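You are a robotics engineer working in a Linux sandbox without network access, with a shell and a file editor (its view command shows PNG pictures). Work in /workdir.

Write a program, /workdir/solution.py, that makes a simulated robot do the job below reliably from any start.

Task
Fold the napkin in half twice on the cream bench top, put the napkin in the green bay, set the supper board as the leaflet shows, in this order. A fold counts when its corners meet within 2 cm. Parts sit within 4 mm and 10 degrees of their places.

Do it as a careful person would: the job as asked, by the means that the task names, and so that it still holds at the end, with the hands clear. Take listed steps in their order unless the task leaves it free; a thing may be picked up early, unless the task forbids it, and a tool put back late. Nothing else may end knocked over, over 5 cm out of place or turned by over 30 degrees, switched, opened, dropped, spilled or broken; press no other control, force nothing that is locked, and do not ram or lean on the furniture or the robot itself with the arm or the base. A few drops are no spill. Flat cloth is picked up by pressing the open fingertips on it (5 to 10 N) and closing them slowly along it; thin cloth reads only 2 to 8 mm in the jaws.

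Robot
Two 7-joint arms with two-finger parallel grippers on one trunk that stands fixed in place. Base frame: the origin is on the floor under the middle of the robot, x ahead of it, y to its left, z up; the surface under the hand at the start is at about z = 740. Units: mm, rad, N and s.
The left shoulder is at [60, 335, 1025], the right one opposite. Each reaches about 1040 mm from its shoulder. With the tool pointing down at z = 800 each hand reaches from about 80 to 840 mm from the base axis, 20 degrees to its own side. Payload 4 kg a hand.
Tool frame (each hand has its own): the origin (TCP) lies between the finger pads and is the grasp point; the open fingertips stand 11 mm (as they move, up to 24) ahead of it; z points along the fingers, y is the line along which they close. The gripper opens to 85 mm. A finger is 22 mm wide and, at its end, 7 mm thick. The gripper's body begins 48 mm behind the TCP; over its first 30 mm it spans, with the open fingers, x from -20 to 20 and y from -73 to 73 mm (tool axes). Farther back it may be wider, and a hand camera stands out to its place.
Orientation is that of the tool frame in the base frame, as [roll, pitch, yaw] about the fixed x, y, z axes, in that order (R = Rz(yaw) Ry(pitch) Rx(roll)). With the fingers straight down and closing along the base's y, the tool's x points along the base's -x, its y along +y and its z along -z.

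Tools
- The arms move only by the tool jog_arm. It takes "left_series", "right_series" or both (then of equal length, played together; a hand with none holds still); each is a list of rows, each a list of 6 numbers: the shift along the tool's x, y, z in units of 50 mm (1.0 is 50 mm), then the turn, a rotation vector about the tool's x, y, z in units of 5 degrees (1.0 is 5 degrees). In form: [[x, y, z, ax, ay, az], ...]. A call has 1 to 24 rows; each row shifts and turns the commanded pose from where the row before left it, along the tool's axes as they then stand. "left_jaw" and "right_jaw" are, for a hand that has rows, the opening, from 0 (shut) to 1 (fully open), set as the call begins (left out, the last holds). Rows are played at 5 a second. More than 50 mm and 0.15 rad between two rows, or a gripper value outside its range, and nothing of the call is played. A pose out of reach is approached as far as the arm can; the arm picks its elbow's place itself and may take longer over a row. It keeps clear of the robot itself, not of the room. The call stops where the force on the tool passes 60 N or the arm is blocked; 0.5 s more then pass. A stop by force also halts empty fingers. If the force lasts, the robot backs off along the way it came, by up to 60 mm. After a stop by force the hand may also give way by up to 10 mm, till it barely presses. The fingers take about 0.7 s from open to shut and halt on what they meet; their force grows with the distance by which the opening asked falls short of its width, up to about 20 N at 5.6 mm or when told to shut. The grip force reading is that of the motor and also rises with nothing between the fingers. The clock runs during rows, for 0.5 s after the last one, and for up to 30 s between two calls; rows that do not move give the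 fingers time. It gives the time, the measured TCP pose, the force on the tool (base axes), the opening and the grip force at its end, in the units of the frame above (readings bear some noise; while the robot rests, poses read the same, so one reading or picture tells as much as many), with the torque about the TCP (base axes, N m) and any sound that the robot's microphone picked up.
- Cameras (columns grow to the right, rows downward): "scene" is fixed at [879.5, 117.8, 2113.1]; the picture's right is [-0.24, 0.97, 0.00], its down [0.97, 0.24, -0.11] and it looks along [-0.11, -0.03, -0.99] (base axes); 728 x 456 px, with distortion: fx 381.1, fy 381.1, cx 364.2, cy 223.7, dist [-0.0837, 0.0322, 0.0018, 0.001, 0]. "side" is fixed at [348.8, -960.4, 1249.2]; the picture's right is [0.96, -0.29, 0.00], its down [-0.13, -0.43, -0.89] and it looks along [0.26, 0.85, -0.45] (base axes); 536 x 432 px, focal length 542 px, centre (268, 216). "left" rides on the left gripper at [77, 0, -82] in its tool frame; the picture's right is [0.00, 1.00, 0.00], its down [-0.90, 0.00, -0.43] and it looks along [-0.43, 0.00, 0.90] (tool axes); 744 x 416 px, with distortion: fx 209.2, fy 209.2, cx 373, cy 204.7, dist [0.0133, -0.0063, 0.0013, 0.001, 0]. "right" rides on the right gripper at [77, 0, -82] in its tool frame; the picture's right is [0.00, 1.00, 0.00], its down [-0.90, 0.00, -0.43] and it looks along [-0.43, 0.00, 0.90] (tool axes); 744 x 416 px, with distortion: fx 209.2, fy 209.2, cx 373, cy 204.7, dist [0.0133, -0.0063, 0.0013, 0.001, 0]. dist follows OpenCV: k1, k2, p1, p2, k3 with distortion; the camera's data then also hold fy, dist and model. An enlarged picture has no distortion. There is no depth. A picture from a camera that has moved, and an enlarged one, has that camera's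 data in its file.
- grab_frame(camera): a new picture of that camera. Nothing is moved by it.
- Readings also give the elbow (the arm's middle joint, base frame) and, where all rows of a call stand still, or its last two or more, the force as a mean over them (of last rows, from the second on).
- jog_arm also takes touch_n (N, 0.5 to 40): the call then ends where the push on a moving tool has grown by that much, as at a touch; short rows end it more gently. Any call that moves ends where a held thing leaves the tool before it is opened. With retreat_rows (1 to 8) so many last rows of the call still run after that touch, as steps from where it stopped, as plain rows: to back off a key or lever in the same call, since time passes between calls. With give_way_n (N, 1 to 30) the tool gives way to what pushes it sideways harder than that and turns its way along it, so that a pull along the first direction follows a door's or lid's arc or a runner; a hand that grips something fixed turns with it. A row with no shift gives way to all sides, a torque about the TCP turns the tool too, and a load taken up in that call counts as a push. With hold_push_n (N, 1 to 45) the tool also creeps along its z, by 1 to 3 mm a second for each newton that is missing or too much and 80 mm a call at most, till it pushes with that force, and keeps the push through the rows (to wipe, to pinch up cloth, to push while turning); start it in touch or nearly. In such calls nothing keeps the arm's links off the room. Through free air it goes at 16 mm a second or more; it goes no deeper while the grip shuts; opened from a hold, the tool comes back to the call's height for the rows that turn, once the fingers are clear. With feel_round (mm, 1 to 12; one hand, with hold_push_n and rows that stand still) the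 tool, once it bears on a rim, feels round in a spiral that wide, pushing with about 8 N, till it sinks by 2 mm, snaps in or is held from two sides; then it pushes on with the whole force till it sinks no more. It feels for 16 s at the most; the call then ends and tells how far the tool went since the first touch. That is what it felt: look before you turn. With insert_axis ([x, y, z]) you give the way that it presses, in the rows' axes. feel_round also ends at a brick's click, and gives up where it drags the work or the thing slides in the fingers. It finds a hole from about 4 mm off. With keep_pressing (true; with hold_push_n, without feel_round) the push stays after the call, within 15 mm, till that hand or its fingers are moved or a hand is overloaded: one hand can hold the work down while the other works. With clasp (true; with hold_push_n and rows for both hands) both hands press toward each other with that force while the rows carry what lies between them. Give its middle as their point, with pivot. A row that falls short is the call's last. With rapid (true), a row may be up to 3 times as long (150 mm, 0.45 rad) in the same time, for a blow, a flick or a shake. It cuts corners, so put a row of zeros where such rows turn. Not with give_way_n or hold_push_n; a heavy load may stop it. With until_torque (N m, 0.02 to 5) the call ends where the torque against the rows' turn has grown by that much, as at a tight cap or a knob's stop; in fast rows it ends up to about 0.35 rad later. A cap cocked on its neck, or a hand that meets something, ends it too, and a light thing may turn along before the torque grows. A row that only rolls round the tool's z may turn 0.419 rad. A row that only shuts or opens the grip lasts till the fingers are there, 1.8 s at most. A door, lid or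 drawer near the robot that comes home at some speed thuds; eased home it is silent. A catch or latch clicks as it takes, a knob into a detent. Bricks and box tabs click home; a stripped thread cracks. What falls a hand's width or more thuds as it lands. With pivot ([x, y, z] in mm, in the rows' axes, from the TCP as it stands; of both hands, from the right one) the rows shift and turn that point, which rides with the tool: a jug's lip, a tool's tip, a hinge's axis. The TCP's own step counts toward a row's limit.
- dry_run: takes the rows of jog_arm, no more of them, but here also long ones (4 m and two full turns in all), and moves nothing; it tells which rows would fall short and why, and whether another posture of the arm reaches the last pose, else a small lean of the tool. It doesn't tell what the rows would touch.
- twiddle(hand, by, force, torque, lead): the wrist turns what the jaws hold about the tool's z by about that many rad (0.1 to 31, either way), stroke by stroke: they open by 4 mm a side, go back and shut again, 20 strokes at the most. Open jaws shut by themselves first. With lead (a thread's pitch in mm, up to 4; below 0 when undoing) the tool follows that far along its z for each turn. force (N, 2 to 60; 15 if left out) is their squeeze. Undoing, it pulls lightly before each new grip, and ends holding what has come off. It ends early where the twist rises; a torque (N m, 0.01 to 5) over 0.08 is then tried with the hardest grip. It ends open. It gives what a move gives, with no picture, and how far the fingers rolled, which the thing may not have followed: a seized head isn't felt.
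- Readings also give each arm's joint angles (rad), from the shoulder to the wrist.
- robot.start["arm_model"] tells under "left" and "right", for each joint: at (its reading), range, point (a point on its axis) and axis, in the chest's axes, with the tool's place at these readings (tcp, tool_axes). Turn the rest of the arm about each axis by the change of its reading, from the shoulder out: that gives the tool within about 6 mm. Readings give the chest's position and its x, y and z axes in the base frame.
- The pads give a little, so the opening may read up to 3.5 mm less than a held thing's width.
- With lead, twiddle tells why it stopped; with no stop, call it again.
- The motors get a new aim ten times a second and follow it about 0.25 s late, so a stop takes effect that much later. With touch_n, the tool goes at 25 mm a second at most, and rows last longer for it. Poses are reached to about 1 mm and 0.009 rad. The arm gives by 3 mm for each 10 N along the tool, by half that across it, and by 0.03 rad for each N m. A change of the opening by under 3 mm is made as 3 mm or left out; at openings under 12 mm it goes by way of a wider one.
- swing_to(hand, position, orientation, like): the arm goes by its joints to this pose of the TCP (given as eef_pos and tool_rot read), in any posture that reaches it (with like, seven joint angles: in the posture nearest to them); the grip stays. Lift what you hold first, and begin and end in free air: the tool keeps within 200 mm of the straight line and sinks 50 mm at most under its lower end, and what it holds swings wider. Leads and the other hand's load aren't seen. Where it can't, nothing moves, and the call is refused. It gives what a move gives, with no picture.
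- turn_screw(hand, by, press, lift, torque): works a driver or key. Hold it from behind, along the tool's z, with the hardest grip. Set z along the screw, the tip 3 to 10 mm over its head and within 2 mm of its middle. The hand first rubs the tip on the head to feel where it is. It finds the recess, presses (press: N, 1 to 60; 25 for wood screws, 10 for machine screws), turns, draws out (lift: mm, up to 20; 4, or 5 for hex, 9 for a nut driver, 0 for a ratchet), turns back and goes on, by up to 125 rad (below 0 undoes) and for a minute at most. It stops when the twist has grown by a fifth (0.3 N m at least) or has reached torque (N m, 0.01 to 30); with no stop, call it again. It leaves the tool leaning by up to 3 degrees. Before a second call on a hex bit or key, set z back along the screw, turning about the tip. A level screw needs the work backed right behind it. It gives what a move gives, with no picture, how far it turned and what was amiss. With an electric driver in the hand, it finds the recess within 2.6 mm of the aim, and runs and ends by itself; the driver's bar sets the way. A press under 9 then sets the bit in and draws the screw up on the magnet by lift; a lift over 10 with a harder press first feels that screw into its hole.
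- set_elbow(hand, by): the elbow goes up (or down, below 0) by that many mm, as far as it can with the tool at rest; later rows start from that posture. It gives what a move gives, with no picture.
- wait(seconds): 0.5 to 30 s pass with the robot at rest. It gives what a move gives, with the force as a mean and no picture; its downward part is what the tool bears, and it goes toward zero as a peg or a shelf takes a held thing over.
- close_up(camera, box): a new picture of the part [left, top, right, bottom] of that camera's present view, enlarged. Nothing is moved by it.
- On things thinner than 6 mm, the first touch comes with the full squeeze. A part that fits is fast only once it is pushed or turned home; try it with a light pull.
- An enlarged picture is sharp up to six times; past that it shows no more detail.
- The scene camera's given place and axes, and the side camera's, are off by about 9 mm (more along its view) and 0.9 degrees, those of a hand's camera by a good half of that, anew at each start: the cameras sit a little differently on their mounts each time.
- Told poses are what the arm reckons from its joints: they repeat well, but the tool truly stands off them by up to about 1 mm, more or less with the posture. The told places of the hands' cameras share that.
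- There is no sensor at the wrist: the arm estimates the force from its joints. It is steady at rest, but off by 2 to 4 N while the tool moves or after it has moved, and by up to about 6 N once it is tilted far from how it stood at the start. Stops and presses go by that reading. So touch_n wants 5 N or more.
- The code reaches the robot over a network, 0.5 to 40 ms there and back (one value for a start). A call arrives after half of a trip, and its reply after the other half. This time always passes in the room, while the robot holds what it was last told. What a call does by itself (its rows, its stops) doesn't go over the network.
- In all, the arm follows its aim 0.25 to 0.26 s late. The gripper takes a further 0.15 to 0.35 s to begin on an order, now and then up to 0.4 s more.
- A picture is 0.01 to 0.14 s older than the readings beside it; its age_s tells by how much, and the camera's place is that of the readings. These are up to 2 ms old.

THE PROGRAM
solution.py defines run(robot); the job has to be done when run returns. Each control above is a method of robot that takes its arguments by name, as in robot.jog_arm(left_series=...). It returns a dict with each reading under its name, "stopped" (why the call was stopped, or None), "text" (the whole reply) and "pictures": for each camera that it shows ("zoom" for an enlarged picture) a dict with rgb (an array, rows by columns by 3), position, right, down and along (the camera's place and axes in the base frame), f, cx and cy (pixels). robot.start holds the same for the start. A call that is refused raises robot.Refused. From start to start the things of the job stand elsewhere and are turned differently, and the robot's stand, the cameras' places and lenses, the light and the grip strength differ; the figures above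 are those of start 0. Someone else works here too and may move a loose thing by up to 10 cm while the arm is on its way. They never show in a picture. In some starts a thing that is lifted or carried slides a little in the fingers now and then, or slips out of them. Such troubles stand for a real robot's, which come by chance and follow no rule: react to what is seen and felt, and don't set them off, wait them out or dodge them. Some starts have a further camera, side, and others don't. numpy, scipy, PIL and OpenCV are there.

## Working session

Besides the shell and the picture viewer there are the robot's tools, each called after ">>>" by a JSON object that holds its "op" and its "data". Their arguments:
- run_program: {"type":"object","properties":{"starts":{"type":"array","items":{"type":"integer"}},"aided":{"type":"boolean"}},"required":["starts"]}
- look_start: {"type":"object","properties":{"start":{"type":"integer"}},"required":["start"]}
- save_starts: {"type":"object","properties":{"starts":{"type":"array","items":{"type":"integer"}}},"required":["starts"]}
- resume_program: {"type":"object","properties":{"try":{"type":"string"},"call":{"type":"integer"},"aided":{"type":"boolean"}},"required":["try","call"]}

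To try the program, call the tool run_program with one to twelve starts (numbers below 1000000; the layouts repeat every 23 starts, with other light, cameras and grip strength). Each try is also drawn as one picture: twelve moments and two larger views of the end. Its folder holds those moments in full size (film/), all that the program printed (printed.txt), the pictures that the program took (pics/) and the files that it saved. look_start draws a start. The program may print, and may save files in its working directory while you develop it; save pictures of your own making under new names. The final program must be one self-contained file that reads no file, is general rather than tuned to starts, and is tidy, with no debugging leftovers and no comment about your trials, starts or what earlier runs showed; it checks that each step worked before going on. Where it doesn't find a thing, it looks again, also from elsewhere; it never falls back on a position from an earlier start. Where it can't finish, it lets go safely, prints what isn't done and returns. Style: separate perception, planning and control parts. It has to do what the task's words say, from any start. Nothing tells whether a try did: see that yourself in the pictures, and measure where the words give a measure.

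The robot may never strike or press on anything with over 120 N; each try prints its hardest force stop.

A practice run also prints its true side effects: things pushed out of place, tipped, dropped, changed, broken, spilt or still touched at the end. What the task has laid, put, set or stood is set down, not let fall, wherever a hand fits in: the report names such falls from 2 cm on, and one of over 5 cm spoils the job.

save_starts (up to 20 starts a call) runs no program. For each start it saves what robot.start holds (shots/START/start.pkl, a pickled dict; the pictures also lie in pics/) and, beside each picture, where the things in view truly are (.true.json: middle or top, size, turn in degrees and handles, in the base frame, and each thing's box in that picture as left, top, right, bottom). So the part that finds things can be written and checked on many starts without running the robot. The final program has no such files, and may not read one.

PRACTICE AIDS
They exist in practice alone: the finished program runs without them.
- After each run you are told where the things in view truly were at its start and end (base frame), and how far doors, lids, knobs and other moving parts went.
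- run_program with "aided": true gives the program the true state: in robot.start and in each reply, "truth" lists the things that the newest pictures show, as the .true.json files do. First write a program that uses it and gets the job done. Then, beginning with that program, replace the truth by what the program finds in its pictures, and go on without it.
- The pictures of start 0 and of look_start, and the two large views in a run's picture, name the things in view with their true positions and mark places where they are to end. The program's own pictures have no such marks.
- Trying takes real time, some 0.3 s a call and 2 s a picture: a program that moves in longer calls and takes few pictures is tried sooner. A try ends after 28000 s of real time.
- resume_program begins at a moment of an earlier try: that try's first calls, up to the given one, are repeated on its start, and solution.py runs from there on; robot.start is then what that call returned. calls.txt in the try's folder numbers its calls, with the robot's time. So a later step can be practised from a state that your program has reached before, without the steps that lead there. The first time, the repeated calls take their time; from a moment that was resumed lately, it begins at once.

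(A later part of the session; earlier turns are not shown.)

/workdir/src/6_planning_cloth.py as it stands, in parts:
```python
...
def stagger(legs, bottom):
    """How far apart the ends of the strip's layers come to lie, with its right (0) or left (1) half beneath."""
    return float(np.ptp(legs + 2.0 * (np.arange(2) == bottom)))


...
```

View /workdir/v/m.png

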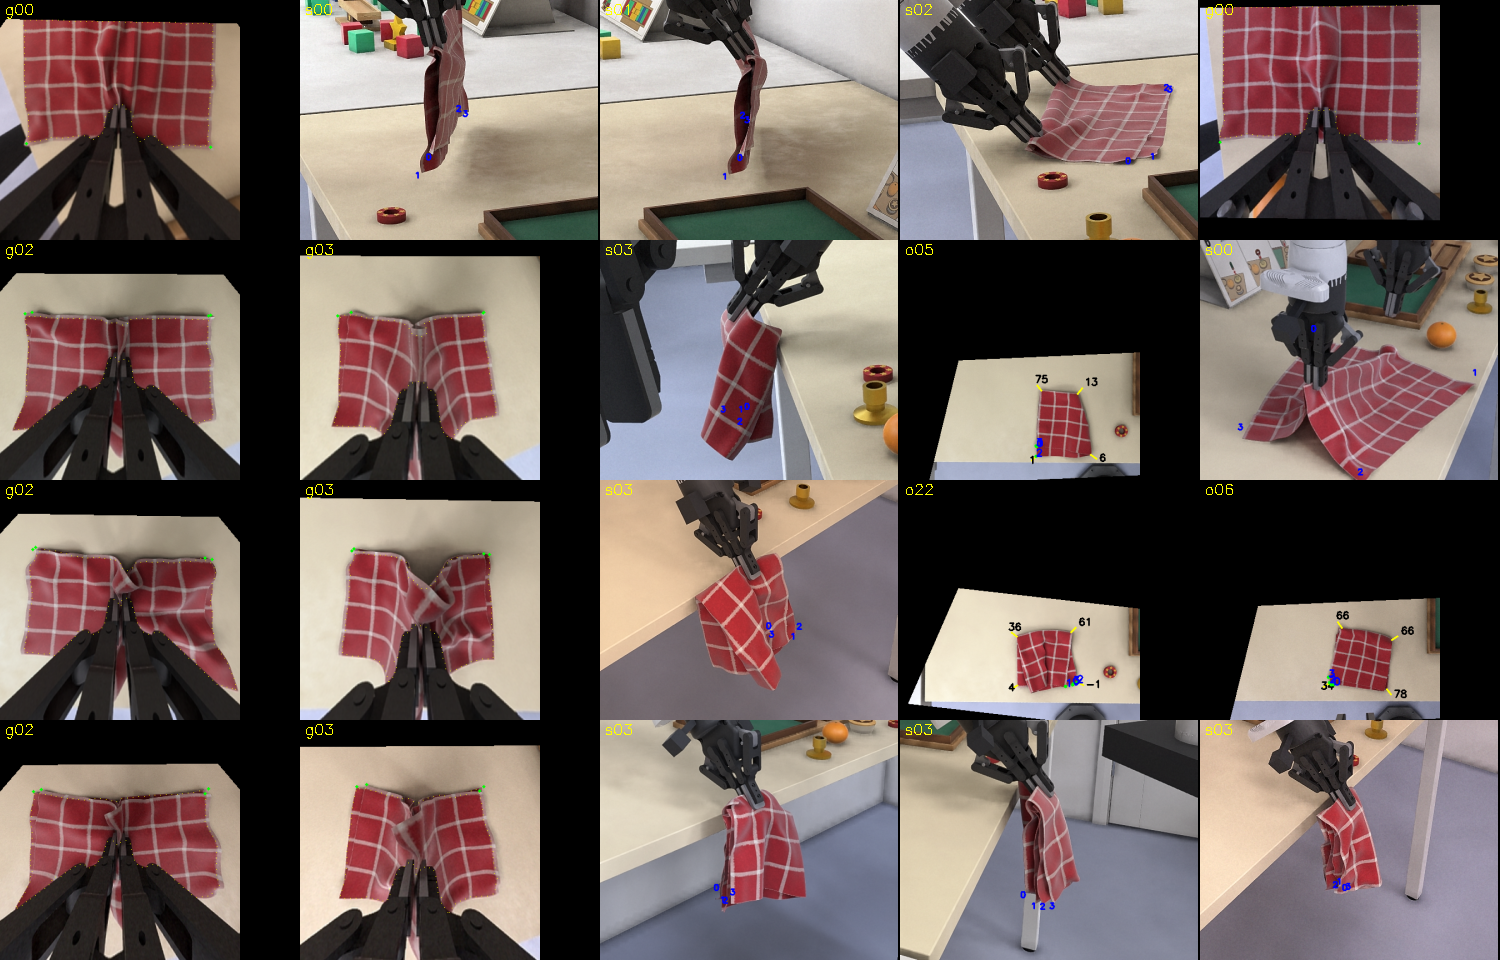

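```bash
cd /workdir
ls runs/077_start0/pics | tail -8; grep -e '^o' runs/077_start0/log.txt | cut -c1-40 | tail -5; sed -n 1,75p src/3_perception.py
```

```text
213_zoom.json
213_zoom.png
216_zoom.json
216_zoom.png
222_zoom.json
222_zoom.png
232_zoom.json
232_zoom.png
o04 t254 n128 0.47  box 149 305 | -187,7
o05 t300 n156 0.23  box 136 172 | -307,2
o06 t313 n165 0.23  box 137 171 | -138,2
o07 t351 n186 0.18  box 109 156 | -56,-1
o08 t363 n195 0.20  box 118 165 | -54,-1
# ======================================================================================
# Perception
# ======================================================================================

LEVER = 200.0   # turns are fitted as arcs at this radius, so that all unknowns are in mm


class View:
    """An undistorted picture, with its camera's place corrected and its colour cast removed."""

    def __init__(self, picture, mount, tint):
        axes = np.array([picture[key] for key in ("right", "down", "along")]).T
        self.told = Pose(np.array(picture["position"], float), rot(rotvec(axes)))
        self.f = picture["f"]
        self.centre = np.array([picture["cx"], picture["cy"]])
        self.rgb = np.asarray(picture["rgb"], np.float32)
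        soft = cv2.GaussianBlur(self.rgb + 6, (0, 0), 1.0)
        self.red = np.log(soft[..., 0] / soft[..., 1]) - np.float32(tint[0])
        self.yellow = np.log(soft[..., 1] / soft[..., 2]) - np.float32(tint[1])
        self.light = np.log(soft.mean(2))
        self.remount(mount)

    def remount(self, mount):
        self.eye = self.told @ Pose(mount[:3], rot(mount[3:6] / LEVER))

    def project(self, points):
        local = self.eye.into(points)
        return self.centre + self.f * local[..., :2] / np.maximum(local[..., 2:], 1.0)

    def rays(self, pixels):
        pixels = np.asarray(pixels, float)
        ones = np.ones(pixels.shape[:-1] + (1,))
        return np.concatenate([(pixels - self.centre) / self.f, ones], -1) @ self.eye.R.T

    def ground(self, pixels, z):
        """Where the rays of these pixels pass the height z."""
        rays = self.rays(pixels)
        reach = (z - self.eye.p[2]) / np.minimum(rays[..., 2], -0.05)
        return self.eye.p + rays * reach[..., None]

    def pixel_size(self, point):
        return self.eye.into(point)[2] / self.f

    def sample(self, image, points):
        """The image at a two-dimensional array of points; nan outside the picture."""
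        pixels = np.clip(self.project(points), -9, 9999).astype(np.float32)
        return cv2.remap(np.asarray(image, np.float32), pixels[..., 0], pixels[..., 1],
                         cv2.INTER_LINEAR, borderValue=np.nan)

    def mask(self, colour):
        red, yellow = self.red, self.yellow
        if colour == "orange":
            mask = (red > 0.36) & (yellow > 0.4) & (yellow < 2.3 * red) & (red + yellow > 0.9)
        elif colour == "gold":
            mask = (yellow > 0.45) & (yellow > 2.4 * red) & (red > 0)
        elif colour == "green":
            mask = red < -0.15
        elif colour == "red":
            mask = (red > 0.55) & (yellow < 0.25) | (red > 0.33) & (yellow < 0.02)
        elif colour == "filling":
            size = int(17 * self.f / (self.eye.p[2] - TOP - 20)) | 1
            crust, shine = (cv2.morphologyEx(image, cv2.MORPH_CLOSE, np.ones((size, size), np.uint8),
                                             borderType=cv2.BORDER_CONSTANT, borderValue=0)
                            for image in (yellow, self.light))
            darker = shine - self.light
            mask = (crust > 0.33) & (red > -0.07) & (darker > np.where(yellow < 0.6 * crust, 0.2, 0.55))
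        else:
            mask = (red > 0.2) & (red < 0.55) & (yellow < 0.95 * red) & (yellow > -0.12)
        return mask.astype(np.uint8)


def grid(frame, half_x, half_y, step):
    """Points on a frame's xy plane; the first index runs along x, the second along y."""
    xs, ys = (np.arange(-half + step / 2, half, step) for half in (half_x, half_y))
    x, y = np.meshgrid(xs, ys, indexing="ij")
```

```bash
cd /workdir; ls; wc -l src/*
```

```text
__pycache__
cal031.pkl
cal036.pkl
clothlib.py
cm.py
dev.py
dev_board.py
dev_cloth.py
dev_load.py
devlib.py
e52.py
e55.py
e56.py
e57.py
e62.py
e63.py
e64.py
e67.py
e69.py
e70.py
e71.py
e72.py
e73.py
e74.py
e75.py
e76.py
ed.py
ex.py
exp.py
exp_fold2.py
geo.py
lg.py
lib0.py
lx.sh
mk.sh
mont.py
om.py
pics
runs
shots
solution.py
src
src_073
start0
t1.py
t10.py
t11.py
t12.py
t13.py
t14.py
t15.py
t2.py
t20.py
t21.py
t22.py
t23.py
t24.py
t25.py
t26.py
t3.py
t4.py
t5.py
t6.py
t7.py
t8.py
t9.py
tru.py
v
   122 src/1_geometry.py
   123 src/2_things.py
   425 src/3_perception.py
   170 src/4_perception_cloth.py
   190 src/5_planning.py
   355 src/6_planning_cloth.py
   228 src/7_control.py
   327 src/8_job_board.py
   303 src/9_job_cloth.py
  2243 total
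```

```bash
cd /workdir; cat src/1_geometry.py src/2_things.py src/4_perception_cloth.py
```

```text
"""Folds a napkin twice, lays it in the green bay and sets the supper board.

Parts of this file: geometry, knowledge of the things, perception, planning, control, the job.
Lengths are in mm and angles in rad. Heights named z count from the floor, others from the bench.
"""
from dataclasses import dataclass, replace
from itertools import combinations, cycle, product

import cv2
import numpy as np
from scipy.optimize import least_squares
from scipy.spatial.transform import Rotation

# ======================================================================================
# Geometry
# ======================================================================================

TOP = 740.0
UP = np.array([0.0, 0.0, 1.0])
HANDS = ("left", "right")


class Failure(Exception):
    """A step could not be done."""


def other(hand):
    return HANDS[1 - HANDS.index(hand)]


def rot(vector):
    return Rotation.from_rotvec(vector).as_matrix()


def rotvec(matrix):
    return Rotation.from_matrix(matrix).as_rotvec()


def spin(angle):
    return rot(UP * angle)


def norm(vector):
    return float(np.linalg.norm(vector))


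def unit(vector):
    return np.asarray(vector, float) / max(norm(vector), 1e-9)


def wrap(angle, period=2 * np.pi):
    return (angle + period / 2) % period - period / 2


def bearing(vector):
    vector = np.asarray(vector, float)
    return np.arctan2(vector[..., 1], vector[..., 0])


def toward(angle):
    return np.stack([np.cos(angle), np.sin(angle), 0.0 * angle], -1)


def flat(vector):
    return np.array([vector[0], vector[1], 0.0])


def above(point, height=0.0):
    """The point at this height over the bench top."""
    return np.array([point[0], point[1], TOP + height])


@dataclass
class Pose:
    """A place and a set of axes (as columns)."""
    p: np.ndarray
    R: np.ndarray

    @staticmethod
    def level(point, yaw, height=0.0):
        return Pose(above(point, height), spin(yaw))

    @property
    def yaw(self):
        return bearing(self.R[:, 0])

    def out(self, local):
        return np.asarray(local, float) @ self.R.T + self.p

    def into(self, points):
        return (np.asarray(points, float) - self.p) @ self.R

    def __matmul__(self, other):
        return Pose(self.out(other.p), self.R @ other.R)

    def inverse(self):
        return Pose(-self.p @ self.R, self.R.T)

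    def moved(self, shift):
        return Pose(self.p + shift, self.R)

    def raised(self, height):
        return self.moved(UP * height)

    def turned(self, angle):
        return Pose(self.p, self.R @ spin(angle))

    def along(self, x, y=0.0, z=0.0):
        return Pose(self.out([x, y, z]), self.R)

    def blend(self, other, share):
        return Pose(self.p + share * (other.p - self.p),
                    self.R @ rot(share * rotvec(self.R.T @ other.R)))


def lathe(profile, count=48):
    """Points on a solid of revolution about z, from its (radius, height) profile."""
    angle = np.linspace(0, 2 * np.pi, count, endpoint=False)
    return np.vstack([np.c_[r * np.cos(angle), r * np.sin(angle), np.full(count, h)]
                      for r, h in profile])


# ======================================================================================
# Knowledge of the things
# ======================================================================================

BENCH_SIZE = (690.0, 1190.0)
BENCH_COLOUR = (0.09, 0.13)

SIDE = 314.0        # of the napkin
CELL = SIDE / 8     # between its white lines
DIAGONAL = SIDE * np.sqrt(2)
INSET = 33.0        # how far within a corner it is pinched

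# The board's x runs from the bay to the seats, its y away from the carrot's slot.
BOARD_HALF = (205.0, 108.0)
DECK = 12.0
RIM = 4.0
BAY_MIDDLE = (-100.0, 0.0, DECK)
BAY_HALF = 96.5
BAY_WALL = 26.0
SEAT_RINGS = ((50, 68, 24.3), (160, 68, 23.3), (105, 35, 16.8), (50, -12, 23.3), (160, -12, 23.3))
SLOT = (105, -78, 60.0, 15.5)
SOCKET_FLOOR = 18.0
SOCKET_TOP = 34.0


@dataclass(frozen=True, eq=False)
class Kind:
    """A sort of loose part. Its frame stands on the surface under it, with z up."""
    name: str
    colour: str
    pieces: tuple               # convex sets of points whose outlines show; the first has the colour
    radius: float
    height: float
    grip_width: float = 0.0
    grip_height: float = 0.0    # how far down the fingertips go
    fill: tuple = (0.7, 1.0)    # least and greatest share of the first piece that has the colour
    gap: float = 3.0            # how far apart the scraps of that colour lie
    proof: float = 0.45         # the share of its outlines that a picture has to bear out
    period: float = 0.0         # the turn after which it looks the same; 0 if any turn will do
    star: tuple = ()            # radius, height and bearing of a point of its stars


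def turned(*profiles):
    return tuple(lathe(profile) for profile in profiles)


def carrot_points():
    """The carrot on its side, pointing along x, about the middle of its length."""
    points = lathe(((7.0, -54.5), (13.0, -47.5), (6.1, 49.0), (2.6, 54.5)))
    return points[:, [2, 0, 1]] @ rot([0, 0.072, 0]).T + [0, 0, 9.3]


CLEMENTINE = Kind("clementine", "orange",
                  turned([(24 * np.cos(t), 19.3 + 21.3 * np.sin(t)) for t in np.linspace(-1.2, 1.3, 21)]),
                  24.5, 40, 49, 11, proof=0.3)
PIE = Kind("mince pie", "filling", turned([(20.6, 22.7)], [(27, 18), (27.3, 19.7), (26.3, 20.4)]),
           27.5, 23, 55, 8, fill=(0.25, 0.8), gap=7, period=2 * np.pi / 5, star=(14.5, 23, np.pi / 2))
CARROT = Kind("carrot", "orange", (carrot_points(),), 13, 26, 21, 4, period=2 * np.pi)
HOLDER = Kind("candle holder", "gold",
              turned([(22.2, 0.5), (22.2, 4.8), (11.8, 33.8)], [(11.8, 33.8)], [(8.2, 33.8)],
                     [(11.8, 17.7), (11.8, 33.8)]),
              22.5, SOCKET_TOP, 24, 14, fill=(0.5, 1.0), proof=0.25)
CANDLE = Kind("candle", "green", turned([(7.8, 0.3), (7.8, 45.6), (3.2, 51.6)]), 8, 58, 16, 25, proof=0.25)
RING = Kind("candle ring", "red", turned([(15.7, 0), (15.7, 8.8)], [(8.6, 8.8)]),
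            16, 9, 32, 1.5, fill=(0.25, 0.88), gap=9, period=np.pi / 3, star=(12.3, 9, 0))
BOTTLE = Kind("milk bottle", "red",
              turned([(15.2, 81.5), (15.2, 90.7), (14.2, 91.7)], [(23.3, 0), (23.3, 55.6)]),
              23.5, 92, 31, 74, fill=(0.88, 1.0))
REST = Kind("candle rest", "brown", turned([(20, 0), (20, 16)], [(8.5, 16)]), 20, 16, fill=(0.6, 1.0))
KINDS = (CLEMENTINE, PIE, CARROT, HOLDER, CANDLE, RING, BOTTLE, REST)


@dataclass(frozen=True, eq=False)
class Step:
    """A part and where it goes, in the board's frame."""
    kind: Kind
    seat: tuple
    sink: float = RIM       # how deep it sinks into its seat
    play: float = 1.5       # how far to try to each side if it meets the rim
    stacked: bool = False   # whether it goes on the part before it
    turn: float = 0.0

    def pose(self, board):
        return board @ Pose(np.array(self.seat, float), spin(self.turn))


LEAFLET = (Step(CLEMENTINE, (105, 35, DECK)),
           Step(PIE, (50, -12, DECK)),
           Step(PIE, (160, -12, DECK)),
           Step(CARROT, (105, -78, DECK), play=0),
           Step(HOLDER, (160, 68, DECK)),
           Step(CANDLE, (160, 68, DECK + SOCKET_FLOOR), SOCKET_TOP - SOCKET_FLOOR, 0.8, True),
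           Step(RING, (160, 68, DECK + SOCKET_TOP), SOCKET_FLOOR + CANDLE.height - SOCKET_TOP, 0.9, True),
           Step(BOTTLE, (50, 68, DECK)))


@dataclass(eq=False)
class Part:
    kind: Kind
    pose: Pose
    support: float = 0.0    # the share of its outlines that the picture bears out


def same_spot(part, second):
    return norm(flat(part.pose.p - second.pose.p)) < 0.8 * (part.kind.radius + second.kind.radius)


def footprint(kind):
    """Points round the underside of a part."""
    return kind.pieces[0][::6] if kind is CARROT else lathe(((kind.radius, 0),), 12)


def closing_steps(kind):
    """The openings by which the fingers close on a part; a pie takes only a slow, light squeeze."""
    return (58.0, 54.5, 51.2, 48.0) if kind is PIE else (kind.grip_width - 10,)


def squeezed(kind, axis, width):
    """The shape of a part between fingers that close along this axis: a pie gives, the others don't."""
    give = max(0.0, 1 - (width + 1.5) / kind.grip_width) if kind is PIE else 0.0
    return replace(kind, pieces=tuple(piece - give * np.outer(piece @ axis, axis) for piece in kind.pieces))


# ---------------------------------------------------------------- the napkin

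@dataclass
class Tip:
    """A point of the napkin's outline. `lattice` tells how much it looks like a true corner."""
    p: np.ndarray
    outward: float
    angle: float
    lattice: float

    @property
    def true(self):
        """A corner shows its cell if it lies flat, and is sharper than any fold's end if it is pleated."""
        return self.lattice > 0.42 or self.angle < 1.3

    @property
    def spot(self):
        """Where it is pinched."""
        return above(self.p - INSET * toward(self.outward))


class Cloth:
    """The napkin as it shows from above: its outline, and the white lines on it."""
    STEP = 1.5

    def __init__(self, view, frame, half):
        self.frame, self.half = frame, half
        points = grid(frame, half, half, self.STEP)
        red, yellow = view.sample(view.red, points), view.sample(view.yellow, points)
        mask = ((red > 0.5) & (yellow < 0.3) | (red > 0.33) & (yellow < 0.06)).astype(np.uint8)
        mask = cv2.morphologyEx(cv2.morphologyEx(mask, cv2.MORPH_CLOSE, disc(9)), cv2.MORPH_OPEN, disc(3))
        contours = cv2.findContours(mask, cv2.RETR_EXTERNAL, cv2.CHAIN_APPROX_NONE)[0]
        contour = max(contours, key=cv2.contourArea, default=np.zeros((1, 1, 2), np.int32))
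        self.mask = cv2.drawContours(np.zeros_like(mask), [contour], 0, 1, -1)
        self.share = self.mask.sum() * (self.STEP / SIDE) ** 2
        if self.share < 0.06:
            raise Failure("the napkin does not show")
        unseen = np.pad(np.isnan(red), 1, constant_values=True)
        self.whole = not np.any(unseen & (cv2.dilate(np.pad(self.mask, 1), disc(5)) > 0))
        self.middle = points[self.mask > 0].mean(0)
        self.white = np.nan_to_num(1 - red / np.nanpercentile(red[self.mask > 0], 65))
        self.outline = self.even(points[contour[:, 0, 1], contour[:, 0, 0]])

    @staticmethod
    def even(points, pitch=2.0):
        """A closed line, smoothed and counterclockwise, with its points evenly spaced."""
        points = sum(np.roll(points, shift, 0) for shift in (-1, 0, 1)) / 3
        if np.cross(points - points[0], np.roll(points, -1, 0) - points[0])[:, 2].sum() < 0:
            points = points[::-1]
        points = np.vstack([points, points[:1]])
        along = np.r_[0, np.cumsum(np.linalg.norm(np.diff(points, axis=0), axis=1))]
        return np.column_stack([np.interp(np.arange(0, along[-1], pitch), along, axis) for axis in points.T])

    def sample(self, image, points):
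        """One of its images at a two-dimensional array of points."""
        cells = ((self.frame.into(points)[..., :2] + self.half) / self.STEP - 0.5).astype(np.float32)
        return cv2.remap(image.astype(np.float32), cells[..., 1], cells[..., 0], cv2.INTER_LINEAR)

    def depth(self, point, outward):
        """How far the napkin goes back from a point."""
        return float(np.max((point - self.outline) @ toward(outward)))

    def chord(self, frame):
        """How far the outline reaches behind and ahead along a frame's x axis."""
        local = frame.into(self.outline)
        near = local[np.abs(local[:, 1]) < 9, 0]
        return np.array([np.median(part[part > part.max() - 15]) if part.size else np.nan for part in (-near, near)])

    def line_strength(self, corner, edge, across):
        """How plainly a white line runs along an edge, a cell away from it."""
        along = np.linspace(6, 62, 20)
        offsets = np.array([(near, near + slant) for near in np.arange(31, 45, 1.5) for slant in np.arange(-9, 10, 3)])
        away = offsets[:, :1] + (offsets[:, 1:] - offsets[:, :1]) * along / 62
        points = corner + along[:, None] * edge + away[..., None] * across
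        line = self.sample(self.white, points) - self.sample(self.white, points - 9 * across)
        return float(np.percentile(line, 30, axis=1).max())

    def white_line(self, frame):
        """The y of the white line that runs along a frame's x axis, close by its origin; NaN if none shows."""
        offsets = np.arange(-18, 18.1, 0.5)
        points = frame.out([[(x, y, 0) for y in offsets] for x in range(-18, 19, 2)])
        profile = np.median(self.sample(self.white, points), axis=0)
        weights = np.maximum(profile - 0.6 * profile.max(), 0) * (np.abs(offsets - offsets[profile.argmax()]) < 7)
        return float(weights @ offsets / weights.sum()) if profile.max() - profile.min() > 0.25 else np.nan

    def onto_line(self, frame):
        """A frame, moved sideways onto the white line that runs by it."""
        return frame.along(0, np.nan_to_num(self.white_line(frame)))

    def legs(self, frame, gather):
        """How far the top layer reaches to the right and the left of a pleat along a frame's x axis."""
        line = 3 * CELL - gather / 2
        return np.array([line + side * self.white_line(frame.along(0, side * line)) + CELL for side in (-1, 1)])

    def box(self):
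        """The rectangle that fits the outline: its frame, with x along the shorter side, and half sizes."""
        middle, sides, degrees = cv2.minAreaRect(self.outline[:, :2].astype(np.float32))

        def misses(values):
            local = np.abs(Pose.level(values[:2], values[2] / LEVER).into(self.outline)[:, :2])
            return (local - values[3:]).max(1)

        start = [*middle, np.radians(degrees) * LEVER, *np.divide(sides, 2)]
        x, y, turn, *half = least_squares(misses, start, loss="cauchy", f_scale=3.0).x
        frame = Pose.level((x, y), turn / LEVER + np.pi / 2 * (half[0] > half[1]))
        return frame, np.sort(half)

    def tips(self):
        """The outline's sharp points, the likeliest true corner first."""
        line = self.outline
        ahead, behind = (np.roll(line, -24 * sign, 0) - np.roll(line, -4 * sign, 0) for sign in (1, -1))
        angles = np.arctan2(np.cross(ahead, behind)[:, 2], (ahead * behind).sum(1)) % (2 * np.pi)
        bulge = np.cross(np.roll(line, -9, 0) - line, np.roll(line, 9, 0) - line)[:, 2] / -np.linalg.norm(
            np.roll(line, -9, 0) - np.roll(line, 9, 0), axis=1)
        tips = []
        for index in np.argsort(bulge):
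            if bulge[index] > -4.5:
                break
            if angles[index] < 2.4 and all(norm(line[index] - tip.p) > 35 for tip in tips):
                first, second = unit(ahead[index]), unit(behind[index])
                outward = bearing(first) + angles[index] / 2 + np.pi
                point = line[index] + 3 * toward(outward)
                lattice = min(self.line_strength(point, first, second), self.line_strength(point, second, first))
                tips.append(Tip(point, wrap(outward), angles[index], lattice))
        return sorted(tips, key=lambda tip: -tip.lattice)

    def corners(self):
        """The four points of the outline that span the most, counterclockwise."""
        tips = self.tips()
        hull = cv2.convexHull(self.outline[:, :2].astype(np.float32), returnPoints=False)[:, 0]
        points = [tip.p for tip in tips]
        for point in self.outline[hull]:
            if all(norm(point - each) > 30 for each in points):
                points.append(point)
        tips += [Tip(point, bearing(point - self.middle), np.pi, 0.0) for point in points[len(tips):]]

        def span(four):
            area = np.cross(four[2].p - four[0].p, four[3].p - four[1].p)[2]
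            return area * (1 + 0.1 * sum(tip.true for tip in four))

        return list(max(combinations(sorted(tips, key=lambda tip: bearing(tip.p - self.middle)), 4), key=span))


def free_edges(corners):
    """The pairs of these corners, each counterclockwise, that an edge of the napkin runs between."""
    edges = []
    for first, second in zip(corners, corners[1:] + corners[:1]):
        edge = second.p - first.p
        askew = (wrap(bearing(edge) - first.outward - 0.75 * np.pi), wrap(bearing(edge) - second.outward - 0.25 * np.pi))
        if (first.true and second.true and max(first.lattice, second.lattice) > 0.42
                and 0.76 < norm(edge) / SIDE < 1.1 and np.abs(askew).max() < 0.6):
            edges.append((first, second))
    return edges


def fit_square(corners):
    """The frame of the flat napkin that fits its four corners; one of them may well be out of place."""
    points = np.array([tip.p for tip in corners]) @ (1, 1j, 0)
    spokes = DIAGONAL / 2 * 1j ** (np.arange(4) + 0.5)
    trust = np.array([1.0 if tip.true else 0.4 for tip in corners])
    weights = trust
    for _ in range(8):
        middle, offset = np.average(points, weights=weights), np.average(spokes, weights=weights)
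        yaw = np.angle(weights @ ((points - middle) * np.conj(spokes - offset)))
        middle -= offset * np.exp(1j * yaw)
        misses = np.abs(points - middle - spokes * np.exp(1j * yaw))
        weights = trust / (1 + (misses / (8 + np.sort(misses)[2])) ** 4)
    return Pose.level((middle.real, middle.imag), yaw)
```

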